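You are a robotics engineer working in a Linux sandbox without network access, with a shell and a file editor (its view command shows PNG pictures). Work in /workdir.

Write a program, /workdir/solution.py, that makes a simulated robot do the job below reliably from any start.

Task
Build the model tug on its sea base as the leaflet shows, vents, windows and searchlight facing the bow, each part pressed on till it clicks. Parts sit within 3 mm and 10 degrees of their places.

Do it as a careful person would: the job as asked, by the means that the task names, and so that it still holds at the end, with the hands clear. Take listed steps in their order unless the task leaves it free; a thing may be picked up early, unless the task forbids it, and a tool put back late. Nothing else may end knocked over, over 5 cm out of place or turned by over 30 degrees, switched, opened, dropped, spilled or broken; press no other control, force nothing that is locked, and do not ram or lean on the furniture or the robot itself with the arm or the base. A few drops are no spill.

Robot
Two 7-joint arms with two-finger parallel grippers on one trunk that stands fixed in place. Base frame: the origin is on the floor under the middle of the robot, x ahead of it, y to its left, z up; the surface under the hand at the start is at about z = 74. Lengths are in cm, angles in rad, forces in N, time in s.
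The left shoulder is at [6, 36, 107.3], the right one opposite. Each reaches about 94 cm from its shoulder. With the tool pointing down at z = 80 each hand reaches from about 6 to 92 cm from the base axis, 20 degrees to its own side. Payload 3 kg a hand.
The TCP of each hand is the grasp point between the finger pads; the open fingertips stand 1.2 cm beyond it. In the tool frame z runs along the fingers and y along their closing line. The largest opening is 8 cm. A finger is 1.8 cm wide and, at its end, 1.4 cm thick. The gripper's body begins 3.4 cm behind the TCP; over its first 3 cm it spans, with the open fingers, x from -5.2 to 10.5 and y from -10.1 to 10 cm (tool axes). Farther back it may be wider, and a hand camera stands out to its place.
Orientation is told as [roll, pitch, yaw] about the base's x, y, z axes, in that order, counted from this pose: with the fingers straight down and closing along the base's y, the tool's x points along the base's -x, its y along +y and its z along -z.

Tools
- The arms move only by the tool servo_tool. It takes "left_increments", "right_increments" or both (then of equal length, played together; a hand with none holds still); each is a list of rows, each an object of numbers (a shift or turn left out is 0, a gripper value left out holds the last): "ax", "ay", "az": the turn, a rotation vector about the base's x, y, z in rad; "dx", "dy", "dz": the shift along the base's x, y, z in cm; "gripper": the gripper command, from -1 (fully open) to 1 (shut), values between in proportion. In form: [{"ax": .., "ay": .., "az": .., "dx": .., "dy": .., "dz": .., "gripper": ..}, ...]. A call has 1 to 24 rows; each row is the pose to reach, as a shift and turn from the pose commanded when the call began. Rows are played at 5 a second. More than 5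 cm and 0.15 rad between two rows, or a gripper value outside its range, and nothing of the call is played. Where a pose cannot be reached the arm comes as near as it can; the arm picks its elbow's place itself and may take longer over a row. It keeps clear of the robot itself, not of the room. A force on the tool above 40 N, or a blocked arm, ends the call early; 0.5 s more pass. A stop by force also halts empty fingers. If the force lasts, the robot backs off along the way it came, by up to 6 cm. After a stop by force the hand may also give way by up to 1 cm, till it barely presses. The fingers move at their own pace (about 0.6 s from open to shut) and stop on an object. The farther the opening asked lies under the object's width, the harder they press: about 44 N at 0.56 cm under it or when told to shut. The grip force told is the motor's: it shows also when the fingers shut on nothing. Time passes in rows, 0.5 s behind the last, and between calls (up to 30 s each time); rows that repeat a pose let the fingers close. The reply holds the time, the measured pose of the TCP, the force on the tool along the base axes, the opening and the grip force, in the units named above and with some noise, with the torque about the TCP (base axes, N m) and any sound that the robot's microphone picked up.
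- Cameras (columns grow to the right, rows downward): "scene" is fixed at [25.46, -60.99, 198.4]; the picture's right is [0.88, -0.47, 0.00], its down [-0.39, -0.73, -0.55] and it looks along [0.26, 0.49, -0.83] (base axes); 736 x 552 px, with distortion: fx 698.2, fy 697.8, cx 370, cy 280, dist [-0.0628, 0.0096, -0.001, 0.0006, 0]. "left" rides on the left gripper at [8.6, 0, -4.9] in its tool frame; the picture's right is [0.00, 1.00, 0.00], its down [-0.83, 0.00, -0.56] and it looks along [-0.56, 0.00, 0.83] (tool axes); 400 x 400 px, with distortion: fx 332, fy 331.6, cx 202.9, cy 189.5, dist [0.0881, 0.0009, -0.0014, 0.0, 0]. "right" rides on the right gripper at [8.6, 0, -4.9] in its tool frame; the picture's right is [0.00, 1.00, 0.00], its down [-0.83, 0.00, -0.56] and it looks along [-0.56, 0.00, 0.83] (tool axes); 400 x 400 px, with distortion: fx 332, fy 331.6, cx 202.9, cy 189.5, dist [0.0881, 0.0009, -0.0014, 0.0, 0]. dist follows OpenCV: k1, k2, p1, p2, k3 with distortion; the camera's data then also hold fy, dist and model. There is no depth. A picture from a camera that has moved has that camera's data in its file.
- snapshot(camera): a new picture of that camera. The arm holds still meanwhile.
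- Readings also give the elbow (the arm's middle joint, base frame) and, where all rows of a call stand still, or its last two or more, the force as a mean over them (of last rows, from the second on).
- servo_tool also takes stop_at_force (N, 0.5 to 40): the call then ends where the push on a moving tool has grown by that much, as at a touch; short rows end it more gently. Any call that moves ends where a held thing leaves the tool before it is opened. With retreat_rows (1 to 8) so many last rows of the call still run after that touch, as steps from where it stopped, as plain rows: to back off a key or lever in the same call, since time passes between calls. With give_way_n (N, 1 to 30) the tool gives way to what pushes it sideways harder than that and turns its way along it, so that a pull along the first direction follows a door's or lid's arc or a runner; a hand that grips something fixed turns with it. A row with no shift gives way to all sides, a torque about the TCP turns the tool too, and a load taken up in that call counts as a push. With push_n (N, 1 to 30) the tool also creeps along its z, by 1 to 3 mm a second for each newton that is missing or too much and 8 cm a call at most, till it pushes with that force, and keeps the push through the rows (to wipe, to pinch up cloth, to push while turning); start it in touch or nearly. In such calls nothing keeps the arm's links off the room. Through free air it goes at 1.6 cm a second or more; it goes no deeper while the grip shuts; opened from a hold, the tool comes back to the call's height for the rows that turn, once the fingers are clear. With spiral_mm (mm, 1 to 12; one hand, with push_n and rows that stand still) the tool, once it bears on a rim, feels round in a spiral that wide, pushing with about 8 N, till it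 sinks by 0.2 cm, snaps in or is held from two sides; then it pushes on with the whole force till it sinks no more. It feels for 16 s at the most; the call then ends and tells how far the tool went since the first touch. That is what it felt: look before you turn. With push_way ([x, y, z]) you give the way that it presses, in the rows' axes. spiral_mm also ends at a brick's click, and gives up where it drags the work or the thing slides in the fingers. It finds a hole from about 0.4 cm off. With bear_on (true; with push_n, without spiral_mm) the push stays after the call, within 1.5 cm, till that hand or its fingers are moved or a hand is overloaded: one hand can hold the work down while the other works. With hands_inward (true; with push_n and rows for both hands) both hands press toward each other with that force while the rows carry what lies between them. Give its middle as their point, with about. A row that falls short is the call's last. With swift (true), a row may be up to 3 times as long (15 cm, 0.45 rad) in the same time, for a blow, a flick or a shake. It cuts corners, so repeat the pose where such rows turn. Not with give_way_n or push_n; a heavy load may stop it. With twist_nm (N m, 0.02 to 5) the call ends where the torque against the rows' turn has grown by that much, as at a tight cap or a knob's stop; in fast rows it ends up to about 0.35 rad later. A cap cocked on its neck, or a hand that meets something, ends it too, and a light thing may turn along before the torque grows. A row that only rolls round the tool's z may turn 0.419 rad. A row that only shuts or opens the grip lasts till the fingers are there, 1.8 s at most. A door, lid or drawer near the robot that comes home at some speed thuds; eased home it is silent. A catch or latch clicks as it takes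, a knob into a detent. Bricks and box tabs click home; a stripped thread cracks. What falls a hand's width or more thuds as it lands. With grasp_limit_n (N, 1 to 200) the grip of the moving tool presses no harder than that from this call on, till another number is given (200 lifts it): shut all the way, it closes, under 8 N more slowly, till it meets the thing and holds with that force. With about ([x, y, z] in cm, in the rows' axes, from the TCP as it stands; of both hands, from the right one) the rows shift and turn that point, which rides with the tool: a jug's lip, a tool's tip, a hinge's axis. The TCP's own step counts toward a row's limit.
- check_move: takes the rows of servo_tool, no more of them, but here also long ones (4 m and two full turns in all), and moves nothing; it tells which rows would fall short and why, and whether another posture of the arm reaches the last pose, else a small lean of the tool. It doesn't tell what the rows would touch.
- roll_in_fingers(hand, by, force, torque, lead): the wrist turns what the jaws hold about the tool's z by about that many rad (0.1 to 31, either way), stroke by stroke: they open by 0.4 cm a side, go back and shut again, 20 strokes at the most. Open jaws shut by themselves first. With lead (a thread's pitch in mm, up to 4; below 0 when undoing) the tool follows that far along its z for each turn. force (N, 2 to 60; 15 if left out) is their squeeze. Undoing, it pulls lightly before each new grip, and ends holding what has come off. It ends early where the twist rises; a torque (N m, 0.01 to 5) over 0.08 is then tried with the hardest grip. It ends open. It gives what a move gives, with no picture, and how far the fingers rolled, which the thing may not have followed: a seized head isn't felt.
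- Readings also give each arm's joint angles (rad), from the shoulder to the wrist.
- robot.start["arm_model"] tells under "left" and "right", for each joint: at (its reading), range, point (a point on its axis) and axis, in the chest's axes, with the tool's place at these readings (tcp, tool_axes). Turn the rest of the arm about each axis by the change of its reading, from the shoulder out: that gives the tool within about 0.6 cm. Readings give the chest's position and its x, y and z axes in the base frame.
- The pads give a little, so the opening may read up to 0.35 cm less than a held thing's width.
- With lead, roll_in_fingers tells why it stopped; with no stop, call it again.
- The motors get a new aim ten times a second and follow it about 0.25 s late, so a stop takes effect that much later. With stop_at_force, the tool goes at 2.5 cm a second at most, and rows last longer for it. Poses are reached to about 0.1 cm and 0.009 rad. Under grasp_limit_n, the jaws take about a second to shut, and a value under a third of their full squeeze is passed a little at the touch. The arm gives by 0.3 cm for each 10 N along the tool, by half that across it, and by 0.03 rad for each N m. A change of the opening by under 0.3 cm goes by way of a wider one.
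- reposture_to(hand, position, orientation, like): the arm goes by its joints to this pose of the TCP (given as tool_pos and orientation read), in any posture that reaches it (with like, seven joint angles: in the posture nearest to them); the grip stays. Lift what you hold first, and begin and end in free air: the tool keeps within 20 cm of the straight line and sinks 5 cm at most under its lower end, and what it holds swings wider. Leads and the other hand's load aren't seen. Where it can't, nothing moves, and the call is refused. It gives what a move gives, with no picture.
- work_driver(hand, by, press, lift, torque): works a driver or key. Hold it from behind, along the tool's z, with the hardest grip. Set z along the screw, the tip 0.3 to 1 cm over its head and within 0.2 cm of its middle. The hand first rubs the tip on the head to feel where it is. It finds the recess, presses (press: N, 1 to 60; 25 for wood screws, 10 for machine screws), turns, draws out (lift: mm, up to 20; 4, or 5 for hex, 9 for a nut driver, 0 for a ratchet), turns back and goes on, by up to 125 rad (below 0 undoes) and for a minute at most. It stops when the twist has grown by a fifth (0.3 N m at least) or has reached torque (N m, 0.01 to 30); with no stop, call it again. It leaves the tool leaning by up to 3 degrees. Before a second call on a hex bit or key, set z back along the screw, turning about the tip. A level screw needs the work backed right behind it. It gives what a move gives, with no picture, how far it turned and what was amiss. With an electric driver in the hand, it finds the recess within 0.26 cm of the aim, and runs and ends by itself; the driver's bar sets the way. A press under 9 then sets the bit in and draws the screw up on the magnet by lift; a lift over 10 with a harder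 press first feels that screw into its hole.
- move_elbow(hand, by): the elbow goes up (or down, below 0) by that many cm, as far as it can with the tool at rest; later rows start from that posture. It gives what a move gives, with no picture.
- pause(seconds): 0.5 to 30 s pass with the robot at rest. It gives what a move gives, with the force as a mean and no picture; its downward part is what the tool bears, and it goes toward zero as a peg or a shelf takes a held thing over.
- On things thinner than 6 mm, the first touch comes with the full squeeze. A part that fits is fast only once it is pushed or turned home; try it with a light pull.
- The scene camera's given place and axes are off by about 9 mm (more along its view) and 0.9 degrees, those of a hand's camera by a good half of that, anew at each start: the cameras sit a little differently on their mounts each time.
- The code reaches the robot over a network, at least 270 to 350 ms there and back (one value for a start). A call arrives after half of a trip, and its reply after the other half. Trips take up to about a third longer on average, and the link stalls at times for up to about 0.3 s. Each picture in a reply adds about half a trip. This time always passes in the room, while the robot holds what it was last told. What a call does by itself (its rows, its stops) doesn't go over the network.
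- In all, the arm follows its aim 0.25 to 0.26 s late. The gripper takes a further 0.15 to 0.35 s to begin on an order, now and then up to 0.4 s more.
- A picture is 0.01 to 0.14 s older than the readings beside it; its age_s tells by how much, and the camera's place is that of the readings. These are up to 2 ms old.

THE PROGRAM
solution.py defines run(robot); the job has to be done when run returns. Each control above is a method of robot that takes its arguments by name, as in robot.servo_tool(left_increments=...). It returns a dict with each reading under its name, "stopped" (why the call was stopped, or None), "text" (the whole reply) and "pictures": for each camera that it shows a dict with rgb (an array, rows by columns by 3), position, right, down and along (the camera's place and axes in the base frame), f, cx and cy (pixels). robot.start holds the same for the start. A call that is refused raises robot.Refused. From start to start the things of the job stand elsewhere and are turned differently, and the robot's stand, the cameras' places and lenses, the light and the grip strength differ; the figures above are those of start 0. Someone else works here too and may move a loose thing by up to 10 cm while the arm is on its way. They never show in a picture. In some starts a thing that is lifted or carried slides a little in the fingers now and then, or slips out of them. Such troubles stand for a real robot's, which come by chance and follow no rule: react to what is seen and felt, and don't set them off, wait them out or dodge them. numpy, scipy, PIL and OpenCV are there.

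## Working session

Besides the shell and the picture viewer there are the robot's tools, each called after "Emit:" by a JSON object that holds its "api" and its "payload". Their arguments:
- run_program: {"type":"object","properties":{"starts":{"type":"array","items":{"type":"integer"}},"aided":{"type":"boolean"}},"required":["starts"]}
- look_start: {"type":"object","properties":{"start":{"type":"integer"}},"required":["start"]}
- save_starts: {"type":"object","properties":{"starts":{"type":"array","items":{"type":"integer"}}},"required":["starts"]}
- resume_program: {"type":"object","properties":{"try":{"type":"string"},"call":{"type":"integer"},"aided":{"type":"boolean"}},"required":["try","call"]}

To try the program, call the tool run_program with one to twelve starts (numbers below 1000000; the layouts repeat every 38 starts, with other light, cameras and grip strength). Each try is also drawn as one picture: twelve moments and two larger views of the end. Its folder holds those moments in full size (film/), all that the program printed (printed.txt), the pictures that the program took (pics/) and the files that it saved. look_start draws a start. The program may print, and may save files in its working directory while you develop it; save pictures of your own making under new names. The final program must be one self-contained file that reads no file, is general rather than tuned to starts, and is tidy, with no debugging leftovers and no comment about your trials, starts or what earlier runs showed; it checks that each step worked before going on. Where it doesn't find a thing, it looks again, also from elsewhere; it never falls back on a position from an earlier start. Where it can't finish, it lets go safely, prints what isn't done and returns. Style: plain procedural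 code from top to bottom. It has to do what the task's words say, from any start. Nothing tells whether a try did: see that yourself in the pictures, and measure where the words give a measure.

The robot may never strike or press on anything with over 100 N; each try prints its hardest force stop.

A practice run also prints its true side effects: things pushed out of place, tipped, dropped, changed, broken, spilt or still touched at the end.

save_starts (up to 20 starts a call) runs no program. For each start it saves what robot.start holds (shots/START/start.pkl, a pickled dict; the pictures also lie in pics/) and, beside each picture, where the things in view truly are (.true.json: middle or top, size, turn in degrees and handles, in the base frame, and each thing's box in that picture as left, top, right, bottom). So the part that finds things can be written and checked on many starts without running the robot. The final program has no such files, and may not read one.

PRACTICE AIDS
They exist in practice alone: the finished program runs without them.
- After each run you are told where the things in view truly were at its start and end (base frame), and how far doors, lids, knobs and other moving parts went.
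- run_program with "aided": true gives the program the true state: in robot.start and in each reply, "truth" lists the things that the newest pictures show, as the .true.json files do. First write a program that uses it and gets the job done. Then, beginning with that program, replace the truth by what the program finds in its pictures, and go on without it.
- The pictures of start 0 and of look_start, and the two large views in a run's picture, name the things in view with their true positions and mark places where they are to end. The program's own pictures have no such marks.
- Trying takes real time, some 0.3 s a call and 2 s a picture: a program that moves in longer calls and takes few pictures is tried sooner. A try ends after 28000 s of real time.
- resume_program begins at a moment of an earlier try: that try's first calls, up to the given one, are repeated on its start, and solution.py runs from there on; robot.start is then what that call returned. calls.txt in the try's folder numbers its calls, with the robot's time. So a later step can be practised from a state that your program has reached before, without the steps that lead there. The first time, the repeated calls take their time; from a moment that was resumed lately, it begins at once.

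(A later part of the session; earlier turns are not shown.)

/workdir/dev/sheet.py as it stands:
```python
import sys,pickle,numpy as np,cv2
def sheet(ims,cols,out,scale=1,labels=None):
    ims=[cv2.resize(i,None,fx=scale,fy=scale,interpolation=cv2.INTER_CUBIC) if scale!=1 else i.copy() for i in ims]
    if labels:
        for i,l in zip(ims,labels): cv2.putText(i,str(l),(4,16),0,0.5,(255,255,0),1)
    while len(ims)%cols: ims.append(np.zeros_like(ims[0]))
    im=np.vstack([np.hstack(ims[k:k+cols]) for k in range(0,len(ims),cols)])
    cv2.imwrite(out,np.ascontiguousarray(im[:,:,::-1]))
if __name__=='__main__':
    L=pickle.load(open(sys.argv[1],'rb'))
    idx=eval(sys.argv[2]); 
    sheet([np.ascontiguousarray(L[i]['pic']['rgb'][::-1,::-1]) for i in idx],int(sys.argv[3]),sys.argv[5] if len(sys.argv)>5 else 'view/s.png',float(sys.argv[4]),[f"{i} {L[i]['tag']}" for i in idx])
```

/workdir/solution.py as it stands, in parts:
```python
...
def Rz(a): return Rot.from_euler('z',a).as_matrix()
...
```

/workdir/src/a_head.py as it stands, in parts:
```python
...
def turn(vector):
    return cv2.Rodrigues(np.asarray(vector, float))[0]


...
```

Emit:
{"api": "resume_program", "payload": {"try": "runs/007_start13", "call": 62, "aided": true}}

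```text
start 13: the program ran to its end; ended at 696 s after 363 calls; force stops 3, the hardest at 45 N; side effects: none; picture: runs/008_start13/film.png
truly, at the start (base frame, cm): model sea base middle [54.7, 5.3, 75.6], turned -164.0 degrees; model hull middle [77.5, 3.0, 76.0], turned -88.0 degrees; deckhouse middle [57.6, 34.8, 75.5], turned -28.0 degrees; wheelhouse middle [75.9, 23.5, 75.5], turned -23.0 degrees; wheelhouse roof middle [51.2, 22.4, 75.1], turned 30.0 degrees; cowl vent middle [58.3, -25.5, 75.9], turned -170.0 degrees; cowl vent middle [69.0, -19.1, 75.9], turned 14.0 degrees; model smokestack middle [54.0, -14.6, 76.9], turned -29.0 degrees; lifeboat middle [69.8, -9.7, 74.6], turned 84.0 degrees; model winch middle [56.7, -21.2, 75.0], turned 60.0 degrees; model mast middle [80.1, -25.3, 78.8], turned 85.0 degrees; model buoy middle [86.5, 32.4, 75.9], turned 111.0 degrees; black-based power valve middle [70.1, -39.1, 79.6], turned -125.0 degrees; small green-based valve middle [64.1, -39.1, 77.5], turned -110.0 degrees; black-based power valve middle [76.5, -39.1, 79.6], turned -65.0 degrees; model leaflet middle [94.0, 2.4, 91.3], turned -90.0 degrees
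truly, at the end (base frame, cm): model sea base middle [54.7, 5.2, 75.6], turned -164.0 degrees; model hull middle [55.1, 4.1, 78.4], turned -164.0 degrees; deckhouse middle [55.1, 4.1, 81.0], turned -164.0 degrees; wheelhouse middle [50.3, 2.7, 83.3], turned -165.0 degrees; wheelhouse roof middle [50.3, 2.7, 85.5], turned -165.0 degrees; cowl vent middle [57.5, 3.7, 83.6], turned -164.0 degrees; cowl vent middle [56.9, 5.7, 83.6], turned -164.0 degrees; model smokestack middle [71.2, -21.7, 75.2], turned 75.0 degrees; lifeboat middle [60.0, 5.5, 82.3], turned 16.0 degrees; model winch middle [64.5, 6.9, 80.5], turned -163.0 degrees; model mast middle [77.8, -25.7, 74.6], turned -45.0 degrees; model buoy middle [44.7, 6.8, 78.3], turned 27.0 degrees; red speaker capsule middle [48.8, 50.0, 74.8], turned -90.0 degrees; pointer knob middle [56.2, -46.6, 75.0], turned -115.0 degrees; pointer knob middle [56.2, -40.0, 75.0], turned -55.0 degrees; pilot lens middle [56.2, -52.8, 75.1], turned 90.0 degrees
w 2.57 30.5 []
push8 t 594.5 [64.4, 6.83, 80.89] [0.003, 0.002, -2.859] F [-3.1, -3.1, 9.1] T [-0.1, 0.04, 0.04] w 2.57 30.3 ['heard: snap']
   truth [([64.5, 6.9, 80.5], -163.0, 0, [79.4, 81.5])]
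open t 596.7 [64.38, 6.85, 80.64] [0.002, 0.002, -2.857] F [-2.2, -0.5, 3.3] T [0.01, 0.07, 0.05] w 3.74 0.0 ['heard: snap']
   truth [([64.5, 6.9, 80.5], -163.0, 0, [79.4, 81.5])]
STOP stopped in row 1 (left hand): the force on the tool passed its limit at 40 N (the readings are from after the stop); the commanded pose is now the measured one
short left [86.5 32.4 75.6] 1.0 0.013
down t 621.3 [86.43, 32.38, 76.6] [-0.002, -0.262, -0.012] F [-1.3, 1.3, 1.0] T [-0.1, -0.05, -0.11] w 3.95 0.1 []
shut model buoy t 623.5 [86.44, 32.36, 76.65] [-0.002, -0.263, -0.012] F [-0.5, -0.5, 3.0] T [0.01, 0.01, 0.0] w 1.3 29.9 []
   truth [([86.5, 32.3, 75.9], 110.0, 0, [74.0, 77.8])]
lift t 626.7 [85.62, 32.54, 87.36] [-0.001, -0.262, -0.004] F [-0.1, -0.1, -0.9] T [0.03, 0.01, -0.01] w 1.3 30.1 []
   truth [([85.7, 32.5, 86.6], 110.0, 0, [84.7, 88.5])]
   truth [([44.5, 6.7, 80.1], 37.0, 1, [78.2, 82.0])]
above t 663.3 [44.7, 6.84, 79.54] [0.004, -0.267, -1.286] F [0.0, 1.3, 7.4] T [0.02, -0.03, -0.01] w 1.3 29.8 []
   want [44.64  6.79 78.  ]
push4 t 665.8 [44.71, 6.84, 79.57] [0.001, -0.266, -1.285] F [-0.3, -0.4, 3.1] T [0.01, 0.03, 0.0] w 1.3 30.4 []
push8 t 667.8 [44.72, 6.84, 79.54] [0.002, -0.267, -1.286] F [-0.6, -0.3, 9.3] T [0.01, 0.05, 0.0] w 1.3 30.3 []
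push12 t 669.7 [44.72, 6.84, 79.53] [0.002, -0.267, -1.286] F [-1.7, 1.0, 11.7] T [0.03, 0.05, -0.02] w 1.29 30.0 []
push16 t 671.8 [44.72, 6.84, 79.52] [0.002, -0.267, -1.286] F [-2.3, 0.7, 14.9] T [0.01, 0.07, -0.09] w 1.29 30.0 []
push20 t 673.8 [44.72, 6.84, 79.51] [0.002, -0.267, -1.286] F [-3.3, 2.3, 19.4] T [0.04, 0.09, -0.07] w 1.29 29.4 []
push25 t 675.8 [44.73, 6.84, 79.5] [0.002, -0.269, -1.286] F [-4.8, 2.4, 25.8] T [0.04, 0.13, -0.12] w 1.29 29.3 []
   truth [([44.7, 6.8, 78.7], 36.0, 1, [76.8, 80.7])]
spiral2 t 685.7 [44.48, 6.84, 79.15] [0.108, -0.323, -1.304] F [1.7, -0.2, -0.7] T [0.02, -0.03, -0.09] w 1.29 30.4 ['the left tool went since the first touch: [-0.25, 0.01, -0.35]', 'stopped in row 4 (left hand): it sank and bears again, or is held from two sides; the comm']
   truth [([44.6, 6.7, 78.3], 27.0, 2, [76.4, 80.3])]
open t 688.0 [44.46, 6.83, 79.15] [0.108, -0.323, -1.304] F [-0.1, 0.0, 1.0] T [0.0, 0.01, 0.0] w 3.56 0.0 ['heard: snap']
   truth [([44.7, 6.8, 78.3], 27.0, 0, [76.4, 80.2])]
```

```bash
cd /workdir; d=$(ls -d runs/008*); grep -v "^down\|^open\|^above" $d/printed.txt | sed -e 's/ T \[[^]]*\]//' -e 's/ t [0-9.]* / /' -e 's/\] \[[^]]*\] F/] F/' -e 's/stopped in row . (\w* hand)://' | cut -c1-200 | head -120
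```

```text
   truth [([55.2, 4.1, 84.1], -164.0, 0, [82.5, 85.6])]
   want [55.02  4.1  81.14]
push4 [54.97, 4.01, 81.6] F [-1.9, -1.5, 2.2] w 3.56 29.4 []
push8 [54.91, 4.04, 81.15] F [-6.1, 1.6, 7.6] w 3.56 30.0 ['heard: snap']
   truth [([55.1, 4.1, 81.0], -163.0, 0, [79.4, 82.5])]
   truth [([55.1, 4.1, 81.0], -163.0, 0, [79.4, 82.5])]
shut cowl vent [58.23, -25.48, 77.07] F [0.6, -0.1, 0.2] w 1.24 29.7 []
   truth [([58.3, -25.6, 75.9], -170.0, 1, [74.0, 77.9]), ([69.0, -19.1, 75.9], 14.0, 0, [74.0, 77.8])]
lift [58.4, -25.37, 88.99] F [-0.3, 1.1, 0.0] w 1.24 29.2 []
   truth [([58.4, -25.4, 87.8], -170.0, 1, [85.9, 89.8]), ([69.0, -19.1, 75.9], 14.0, 0, [74.0, 77.8])]
   truth [([57.3, 3.5, 86.4], -164.0, 1, [84.5, 88.4]), ([69.0, -19.1, 75.9], 14.0, 0, [74.0, 77.8])]
   want [57.42  3.71 84.7 ]
push4 [57.44, 3.78, 85.06] F [0.3, 0.4, 0.3] w 1.24 30.3 []
push8 [57.45, 3.77, 84.75] F [-2.2, -2.4, 7.1] w 1.23 30.1 ['heard: snap']
   truth [([57.5, 3.7, 83.6], -163.0, 0, [81.7, 85.5]), ([69.0, -19.1, 75.9], 14.0, 0, [74.0, 77.8])]
   truth [([57.5, 3.7, 83.6], -164.0, 0, [81.7, 85.5]), ([69.0, -19.1, 75.9], 14.0, 0, [74.0, 77.8])]
shut cowl vent [68.9, -19.11, 77.07] F [0.2, -0.2, -0.9] w 1.24 30.7 []
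   truth [([57.5, 3.7, 83.6], -164.0, 0, [81.7, 85.5]), ([68.9, -19.1, 75.9], 14.0, 1, [74.0, 77.9])]
lift [68.93, -19.06, 89.22] F [-0.7, -0.1, 0.2] w 1.23 30.2 []
   truth [([57.5, 3.7, 83.6], -164.0, 0, [81.7, 85.5]), ([68.9, -19.1, 88.1], 14.0, 1, [86.1, 90.0])]
   truth [([57.5, 3.7, 83.6], -164.0, 0, [81.7, 85.5]), ([56.8, 5.7, 86.6], -163.0, 1, [84.6, 88.5])]
   want [56.83  5.72 84.7 ]
spiral [56.86, 5.76, 84.76] F [-0.2, -0.7, 2.6] w 1.24 29.6 ['the right tool went since the first touch: [0.09, 0.03, -0.03]', 'heard: snap, pop', ' it sank and bears again, or is held from two sides;
   truth [([57.5, 3.7, 83.6], -164.0, 0, [81.7, 85.6]), ([56.9, 5.7, 83.6], -164.0, 0, [81.7, 85.6])]
   truth [([57.5, 3.7, 83.7], -164.0, 0, [81.8, 85.6]), ([56.9, 5.7, 83.7], -164.0, 0, [81.8, 85.6])]
shut lifeboat [69.67, -9.71, 75.48] F [0.3, -0.9, 0.0] w 1.45 30.3 []
   truth [([69.7, -9.7, 74.7], 84.0, 0, [74.0, 75.3])]
lift [69.82, -9.49, 87.42] F [-0.7, 0.1, -0.2] w 1.45 29.7 []
   truth [([69.8, -9.4, 86.6], 83.0, 0, [85.9, 87.3])]
   truth [([59.9, 5.3, 85.1], 16.0, 0, [84.4, 85.7])]
   want [59.91  5.53 83.  ]
push4 [59.95, 5.59, 83.36] F [-0.7, -0.4, 1.0] w 1.45 30.5 []
push8 [59.98, 5.56, 83.14] F [-2.6, -1.2, 5.9] w 1.45 29.9 ['heard: snap']
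   truth [([60.0, 5.6, 82.3], 16.0, 1, [81.6, 83.0])]
   truth [([59.9, 5.5, 82.3], 16.0, 0, [81.7, 83.0])]
shut model smokestack [54.02, -14.69, 78.15] F [-0.6, -1.0, 0.3] w 2.2 29.9 []
   truth [([54.0, -14.7, 76.9], -29.0, 0, [74.0, 79.8])]
lift [53.94, -14.64, 90.05] F [-0.5, -0.9, -0.4] w 2.2 30.5 []
   truth [([53.9, -14.7, 88.8], -29.0, 0, [85.9, 91.7])]
   truth [([54.1, 4.0, 87.6], -29.0, 1, [84.7, 90.5])]
   want [54.06  3.82 85.8 ]
push4 [54.11, 3.75, 86.67] F [-0.1, -0.5, 4.6] w 2.2 29.6 []
push8 [54.11, 3.79, 86.66] F [1.8, 0.3, 3.5] w 2.2 30.2 []
push12 [54.16, 3.85, 86.56] F [-1.1, -1.1, 11.4] w 2.2 30.2 []
push16 [54.17, 3.86, 86.54] F [-2.1, -2.4, 15.0] w 2.2 30.3 []
push20 [54.19, 3.87, 86.53] F [-2.6, -2.6, 18.9] w 2.2 30.2 []
push25 [54.21, 3.88, 86.52] F [-3.0, -2.8, 24.5] w 2.2 30.2 []
   truth [([54.1, 3.8, 85.3], -29.0, 1, [82.4, 88.2])]
spiral2 [54.34, 3.86, 86.45] F [0.2, -0.5, 9.4] w 2.14 30.1 ['the right tool went since the first touch: [0.11, -0.01, -0.07]', 'heard: pop']
   truth [([54.2, 3.8, 85.3], -26.0, 2, [82.3, 88.3])]
   truth [([54.0, 4.3, 93.9], -27.0, 4, [90.9, 96.9])]
shut wheelhouse [75.78, 23.55, 75.95] F [-0.6, 1.5, -0.5] w 3.33 29.6 []
   truth [([75.9, 23.5, 75.6], -23.0, 0, [74.0, 77.1])]
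lift [76.18, 23.56, 88.03] F [0.7, -0.5, -0.2] w 3.33 30.0 []
   truth [([76.3, 23.5, 87.6], -23.0, 0, [86.1, 89.2])]
   truth [([50.3, 2.8, 86.3], -163.0, 1, [84.8, 87.9])]
   want [50.51  2.78 83.6 ]
push4 [50.56, 2.78, 84.15] F [-0.9, 0.8, 4.2] w 3.33 29.9 []
push8 [50.61, 2.74, 84.15] F [-0.2, 0.3, 7.3] w 3.33 30.2 []
push12 [50.63, 2.71, 84.16] F [-0.6, 0.8, 12.2] w 3.33 30.6 []
push16 [50.67, 2.67, 84.15] F [-2.0, 2.0, 16.7] w 3.33 30.1 []
push20 [50.72, 2.64, 84.15] F [-0.7, -0.7, 18.3] w 3.33 29.8 []
push25 [50.76, 2.62, 84.14] F [-0.6, 0.7, 23.6] w 3.33 30.1 []
   truth [([50.7, 2.6, 83.7], -164.0, 0, [82.2, 85.3])]
spiral2 [50.34, 2.66, 83.58] F [-0.3, -0.1, 2.4] w 3.33 30.2 ['the left tool went since the first touch: [-0.41, 0.05, -0.54]', 'heard: snap, pop, snap', ' it sank and bears again, or is held from two
   truth [([50.3, 2.6, 83.2], -164.0, 0, [81.6, 84.7])]
   truth [([50.3, 2.7, 83.2], -164.0, 0, [81.6, 84.7])]
shut wheelhouse roof [51.19, 22.37, 75.42] F [-0.1, 1.0, -0.1] w 3.99 30.2 []
   truth [([51.2, 22.4, 75.2], 30.0, 0, [74.0, 76.3])]
lift [51.16, 22.36, 87.18] F [0.2, 0.8, 0.0] w 3.99 30.5 []
   truth [([51.2, 22.4, 87.0], 30.0, 0, [85.8, 88.1])]
   truth [([50.4, 2.8, 88.4], -164.0, 1, [87.2, 89.6])]
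   want [50.51  2.78 85.55]
push4 [50.43, 2.8, 86.05] F [-0.3, 0.5, 0.3] w 3.99 30.2 []
push8 [50.38, 2.72, 85.65] F [-4.6, -0.7, 7.3] w 3.99 30.1 ['heard: snap, pop, snap']
   truth [([50.3, 2.7, 85.4], -164.0, 1, [84.2, 86.6])]
   truth [([50.3, 2.7, 85.4], -164.0, 0, [84.3, 86.6])]
STOP  the force on the tool passed its limit at 45 N (the readings are from after the stop); the commanded pose is now the measured one
short right [ 80.1 -25.3  82. ] 3.25 0.028
shut model mast [80.83, -25.26, 84.94] F [-0.7, -0.5, 0.2] w 0.0 23.1 []
   truth [([77.8, -25.7, 74.6], -45.0, 93, [73.5, 75.6])]
lift [80.09, -25.25, 94.17] F [-0.3, -1.1, -0.2] w 0.0 23.3 []
   truth [([77.8, -25.7, 74.6], -45.0, 93, [73.5, 75.6])]
   truth [([77.8, -25.7, 74.6], -45.0, 93, [73.5, 75.6])]
   want [46.29  1.54 87.4 ]
push4 [46.23, 1.49, 87.75] F [-0.2, 0.0, -0.4] w 0.0 22.7 []
push8 [46.16, 1.51, 85.51] F [0.5, 0.0, 0.3] w 0.0 23.5 []
push12 [46.18, 1.59, 83.02] F [-3.8, -1.9, 10.5] w 0.0 23.9 ['heard: pop']
push16 [46.17, 1.61, 82.98] F [-4.7, -3.1, 15.1] w 0.0 23.0 []
push20 [46.19, 1.66, 82.97] F [-5.5, -3.0, 19.6] w 0.0 23.4 []
push25 [45.99, 1.68, 83.25] F [-10.6, -6.4, 15.3] w 1.2 0.0 ['heard: pop', ' the force on the tool passed its limit at 40 N (the reading']
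   truth [([77.8, -25.7, 74.6], -45.0, 93, [73.5, 75.6])]
spiral2 [45.8, 1.54, 82.91] F [1.4, 0.5, 7.2] w 0.0 0.0 ['the right tool went since the first touch: [-0.39, -0.18, -0.07]', 'heard: snap, pop']
   truth [([77.8, -25.7, 74.6], -45.0, 93, [73.5, 75.6])]
short right [45.7  1.6 92.1] 0.8 0.028
   truth [([77.8, -25.7, 74.6], -45.0, 93, [73.5, 75.6])]
shut model winch [56.79, -21.13, 75.51] F [0.8, 0.6, -0.4] w 2.57 30.5 []
   truth [([56.7, -21.3, 75.1], 60.0, 0, [74.0, 76.1])]
lift [56.7, -21.21, 87.43] F [0.2, 0.6, -0.2] w 2.57 30.3 []
   truth [([56.6, -21.3, 87.0], 61.0, 1, [85.9, 88.1])]
   truth [([64.4, 6.9, 83.4], -163.0, 0, [82.4, 84.5])]
   want [64.42  6.86 80.9 ]
push4 [64.45, 6.85, 81.19] F [-0.2, -0.8, -0.4] w 2.57 30.5 []
push8 [64.4, 6.83, 80.89] F [-3.1, -3.1, 9.1] w 2.57 30.3 ['heard: snap']
   truth [([64.5, 6.9, 80.5], -163.0, 0, [79.4, 81.5])]
   truth [([64.5, 6.9, 80.5], -163.0, 0, [79.4, 81.5])]
STOP  the force on the tool passed its limit at 40 N (the readings are from after the stop); the commanded pose is now the measured one
short left [86.5 32.4 75.6] 1.0 0.013
shut model buoy [86.44, 32.36, 76.65] F [-0.5, -0.5, 3.0] w 1.3 29.9 []
   truth [([86.5, 32.3, 75.9], 110.0, 0, [74.0, 77.8])]
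lift [85.62, 32.54, 87.36] F [-0.1, -0.1, -0.9] w 1.3 30.1 []
   truth [([85.7, 32.5, 86.6], 110.0, 0, [84.7, 88.5])]
   truth [([44.5, 6.7, 80.1], 37.0, 1, [78.2, 82.0])]
   want [44.64  6.79 78.  ]
push4 [44.71, 6.84, 79.57] F [-0.3, -0.4, 3.1] w 1.3 30.4 []
push8 [44.72, 6.84, 79.54] F [-0.6, -0.3, 9.3] w 1.3 30.3 []
push12 [44.72, 6.84, 79.53] F [-1.7, 1.0, 11.7] w 1.29 30.0 []
push16 [44.72, 6.84, 79.52] F [-2.3, 0.7, 14.9] w 1.29 30.0 []
push20 [44.72, 6.84, 79.51] F [-3.3, 2.3, 19.4] w 1.29 29.4 []
push25 [44.73, 6.84, 79.5] F [-4.8, 2.4, 25.8] w 1.29 29.3 []
```

```bash
cd /workdir; d=$(ls -d runs/008*); grep -A3 "spiral2 .*86.45" $d/printed.txt | cut -c1-260; python3 - <<'E'
import pickle,sys,numpy as np
sys.path.insert(0,'dev')
from sheet import sheet
L=pickle.load(open('runs/008_start13/log.pkl','rb'))
u=[i for i,l in enumerate(L) if l['tag'].startswith('under')][1::2]
a=[i for i,l in enumerate(L) if l['tag'].startswith('above')]
ims=[np.ascontiguousarray(np.kron(L[i]['pic']['rgb'][90:290,103:303][::-1,::-1],np.ones((2,2,1),np.uint8))) for i in u]+[np.ascontiguousarray(L[i]['pic']['rgb'][::-1,::-1]) for i in a]
sheet(ims,5,'view/s.png',0.9,[f"{i} {L[i]['tag']}" for i in u+a])
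E
```

```text
spiral2 t 346.6 [54.34, 3.86, 86.45] [-0.002, 0.002, 0.295] F [0.2, -0.5, 9.4] T [-0.06, -0.01, 0.01] w 2.14 30.1 ['the right tool went since the first touch: [0.11, -0.01, -0.07]', 'heard: pop']
   truth [([54.2, 3.8, 85.3], -26.0, 2, [82.3, 88.3])]
open t 349.2 [54.34, 3.86, 86.47] [-0.002, 0.002, 0.295] F [0.0, -1.1, -0.4] T [0.01, 0.01, 0.02] w 3.65 0.0 []
   truth [([54.0, 4.3, 93.9], -27.0, 4, [90.9, 96.9])]
```

View /workdir/view/s.png

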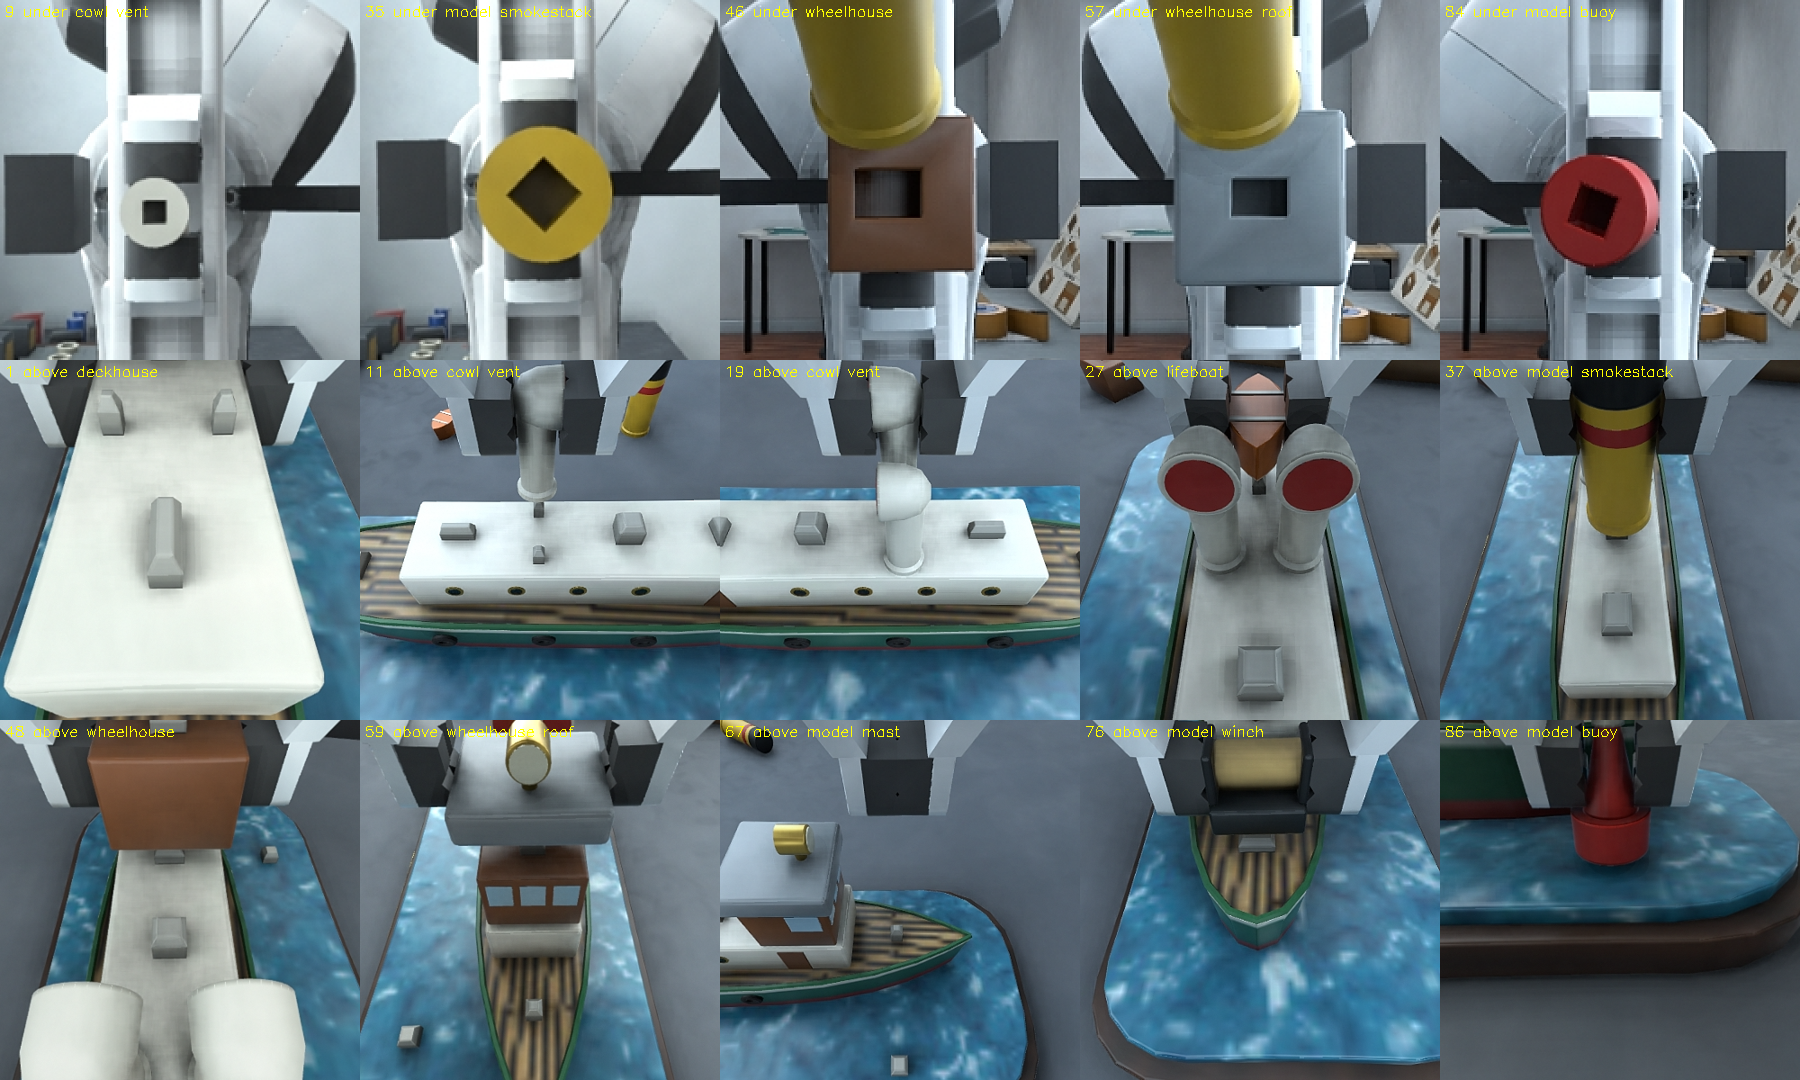

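```bash
cd /workdir
cat > dev/kin0.py <<'E'
import pickle,numpy as np
np.set_printoptions(precision=2,suppress=True,linewidth=160)
exec(open('src/a_head.py').read())
st=pickle.load(open('shots/13/start.pkl','rb'))
def fk(h,q):
    a=st['arm_model'][h]; R=np.eye(3); t=np.zeros(3)
    for j in range(7):
        ax=R@a['axis'][j]; p=R@a['point'][j]+t; s=turn(ax*(q[j]-a['at'][j])); R=s@R; t=s@(t-p)+p
    return R@a['tcp']+t+st['chest position'], R@np.array(a['tool_axes']).T
L=pickle.load(open('runs/005_start13/log.pkl','rb'))+pickle.load(open('runs/008_start13/log.pkl','rb'))
for l in L[::9]+[l for l in L if 'hull' in l['tag'] or 'buoy' in l['tag']][:12]:
    h=l['cam']; s=l['state']; q=np.array(s[h+'_joint angles']); p,R=fk(h,q)
    print(h[0],np.array(s[h+'_tool_pos']).round(0),np.array(s[h+'_orientation']),q,p-s[h+'_tool_pos'])
E
python3 dev/kin0.py
```

```text
l [55. 25. 78.] [0.   0.6  0.52] [0.07 0.61 0.06 1.98 0.36 1.07 0.39] [-0.05 -0.03 -0.02]
l [78. 23. 80.] [ 0.  -0.  -0.4] [ 0.8   1.17 -0.91  1.35  0.96  1.08 -0.65] [-0.01  0.05 -0.09]
l [86. 33. 82.] [-0.   -0.28 -0.32] [ 0.53  1.22 -0.82  1.16  1.09  0.9  -0.76] [-0.01 -0.01  0.02]
l [54. 37. 83.] [-0.   -0.48 -0.48] [ 1.44  1.15 -1.35  2.54  2.03  1.13 -1.75] [0.02 0.04 0.04]
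l [77.  9. 93.] [-0.    0.   -1.53] [ 0.94  1.18 -1.13  1.1   1.01  1.39 -1.54] [0.01 0.09 0.03]
l [57. -4. 97.] [0.   0.   1.85] [ 1.57  0.73 -1.11  1.74  0.73  1.14  2.08] [-0.04  0.04  0.02]
l [59.  9. 83.] [ 0.   -0.37 -1.29] [ 1.    0.56 -0.54  2.11  1.19  0.56 -1.77] [-0.02 -0.02  0.02]
r [ 56. -26.  82.] [ 0.01 -0.48  0.17] [-0.09  0.43  0.4   2.56  0.56 -0.36 -0.51] [-0.01  0.03 -0.02]
r [ 70. -19.  81.] [ 0.   -0.48 -2.9 ] [ 0.36  1.01 -0.16  1.13  0.14  1.5  -3.18] [ 0.03 -0.06 -0.01]
r [ 54. -15.  83.] [ 0.   -0.28  2.63] [-0.84  1.15  1.27  2.08 -1.01  1.13 -1.65] [0.06 0.03 0.02]
r [ 69. -10.  80.] [ 0.   -0.48 -0.11] [ 0.84  0.79 -0.43  1.94  0.05  0.08  0.64] [ 0.01 -0.02 -0.07]
r [ 56. -22.  82.] [-0.01  0.07 -2.09] [ 1.43  0.87 -1.13  2.25  1.26  0.86  1.53] [ 0.03  0.02 -0.02]
r [ 78. -23.  87.] [ 0.   -0.28 -0.87] [ 0.94  1.08 -0.97  1.49  0.75  0.88  0.74] [ 0.    0.02 -0.02]
r [ 58. -25.  77.] [-0.01 -0.   -1.4 ] [ 0.07  0.53  0.11  2.24 -0.15  0.39  1.71] [-0.05  0.01 -0.04]
r [ 69. -19.  77.] [-0.01  0.   -1.33] [ 0.29  0.76 -0.03  1.77  0.04  0.61  1.57] [0.01 0.08 0.04]
r [ 70. -10.  75.] [-0.   -0.    1.47] [ 0.1   0.92  0.34  1.57 -0.41  0.72 -0.84] [-0.03 -0.07 -0.  ]
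r [ 54. -15.  90.] [0.   0.   0.28] [ 0.16  0.2   0.26  2.31 -0.08  0.64  0.19] [-0.03  0.03 -0.04]
l [76. 24. 76.] [ 0.    0.01 -0.4 ] [ 0.41  0.96 -0.29  1.46  0.34  0.77 -0.41] [-0.03 -0.09  0.02]
l [50.  3. 93.] [ 0.    0.01 -2.86] [ 0.88  0.22 -0.24  2.2   0.06  0.72 -2.25] [-0.    0.02 -0.04]
l [50.  3. 86.] [0.   0.   0.28] [ 0.92  0.37 -0.27  2.2   0.17  0.59  0.81] [-0.02 -0.04 -0.05]
r [46.  2. 83.] [ 0.05  0.01 -1.3 ] [ 1.1   0.42 -0.31  2.26  0.26  0.45  1.88] [ 0.02  0.02 -0.01]
r [64.  7. 89.] [ 0.    0.   -2.86] [ 0.5   0.75  0.18  1.43 -0.15  0.98 -2.71] [-0.02 -0.03 -0.07]
l [45.  7. 80.] [ 0.   -0.27 -1.29] [ 1.26  0.45 -0.51  2.41  1.33  0.34 -1.74] [ 0.02  0.04 -0.02]
l [85. 32. 82.] [ 0.   -0.45  0.01] [ 0.68  1.2  -0.84  1.37  1.24  0.59 -0.56] [-0.01 -0.05  0.05]
l [86. 33. 82.] [-0.   -0.28 -0.32] [ 0.53  1.22 -0.82  1.16  1.09  0.9  -0.76] [-0.01 -0.01  0.02]
l [71.  3. 93.] [ 0.   -0.    0.04] [ 1.2   1.2  -1.26  1.29  1.13  1.4   0.05] [-0.06 -0.07 -0.06]
l [66.  3. 89.] [ 0.   -0.36  0.04] [ 1.61  1.23 -1.3   1.81  1.32  0.88 -0.09] [ 0.02  0.09 -0.01]
l [77.  9. 93.] [-0.    0.   -1.53] [ 0.94  1.18 -1.13  1.1   1.01  1.39 -1.54] [0.01 0.09 0.03]
l [78. 10. 85.] [0.   0.01 0.03] [ 0.96  1.34 -1.18  1.11  1.18  1.34 -0.03] [ 0.01 -0.05  0.01]
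l [74. 10. 84.] [ 0.01 -0.45  0.03] [ 1.34  1.33 -1.19  1.65  1.45  0.74 -0.24] [-0.06 -0.05 -0.08]
l [77. 11. 85.] [ 0.01 -0.1  -1.54] [ 0.94  1.24 -1.06  1.22  1.17  1.24 -1.67] [0.04 0.03 0.01]
l [77.  9. 85.] [ 0.   -0.11  1.6 ] [ 0.99  1.45 -1.33  1.04  1.24  1.42  1.58] [-0.02 -0.07  0.01]
l [75. -4. 84.] [ 0.   -0.45  0.04] [ 1.32  1.47 -1.25  1.3   1.32  0.84  0.14] [-0.02  0.08 -0.04]
l [85. 32. 82.] [ 0.   -0.27  0.  ] [ 0.43  1.04 -0.53  1.31  0.65  0.68 -0.27] [-0.02  0.08  0.02]
l [86. 32. 77.] [-0.   -0.26 -0.01] [ 0.35  1.22 -0.47  1.11  0.64  0.68 -0.25] [ 0.05 -0.08  0.03]
```

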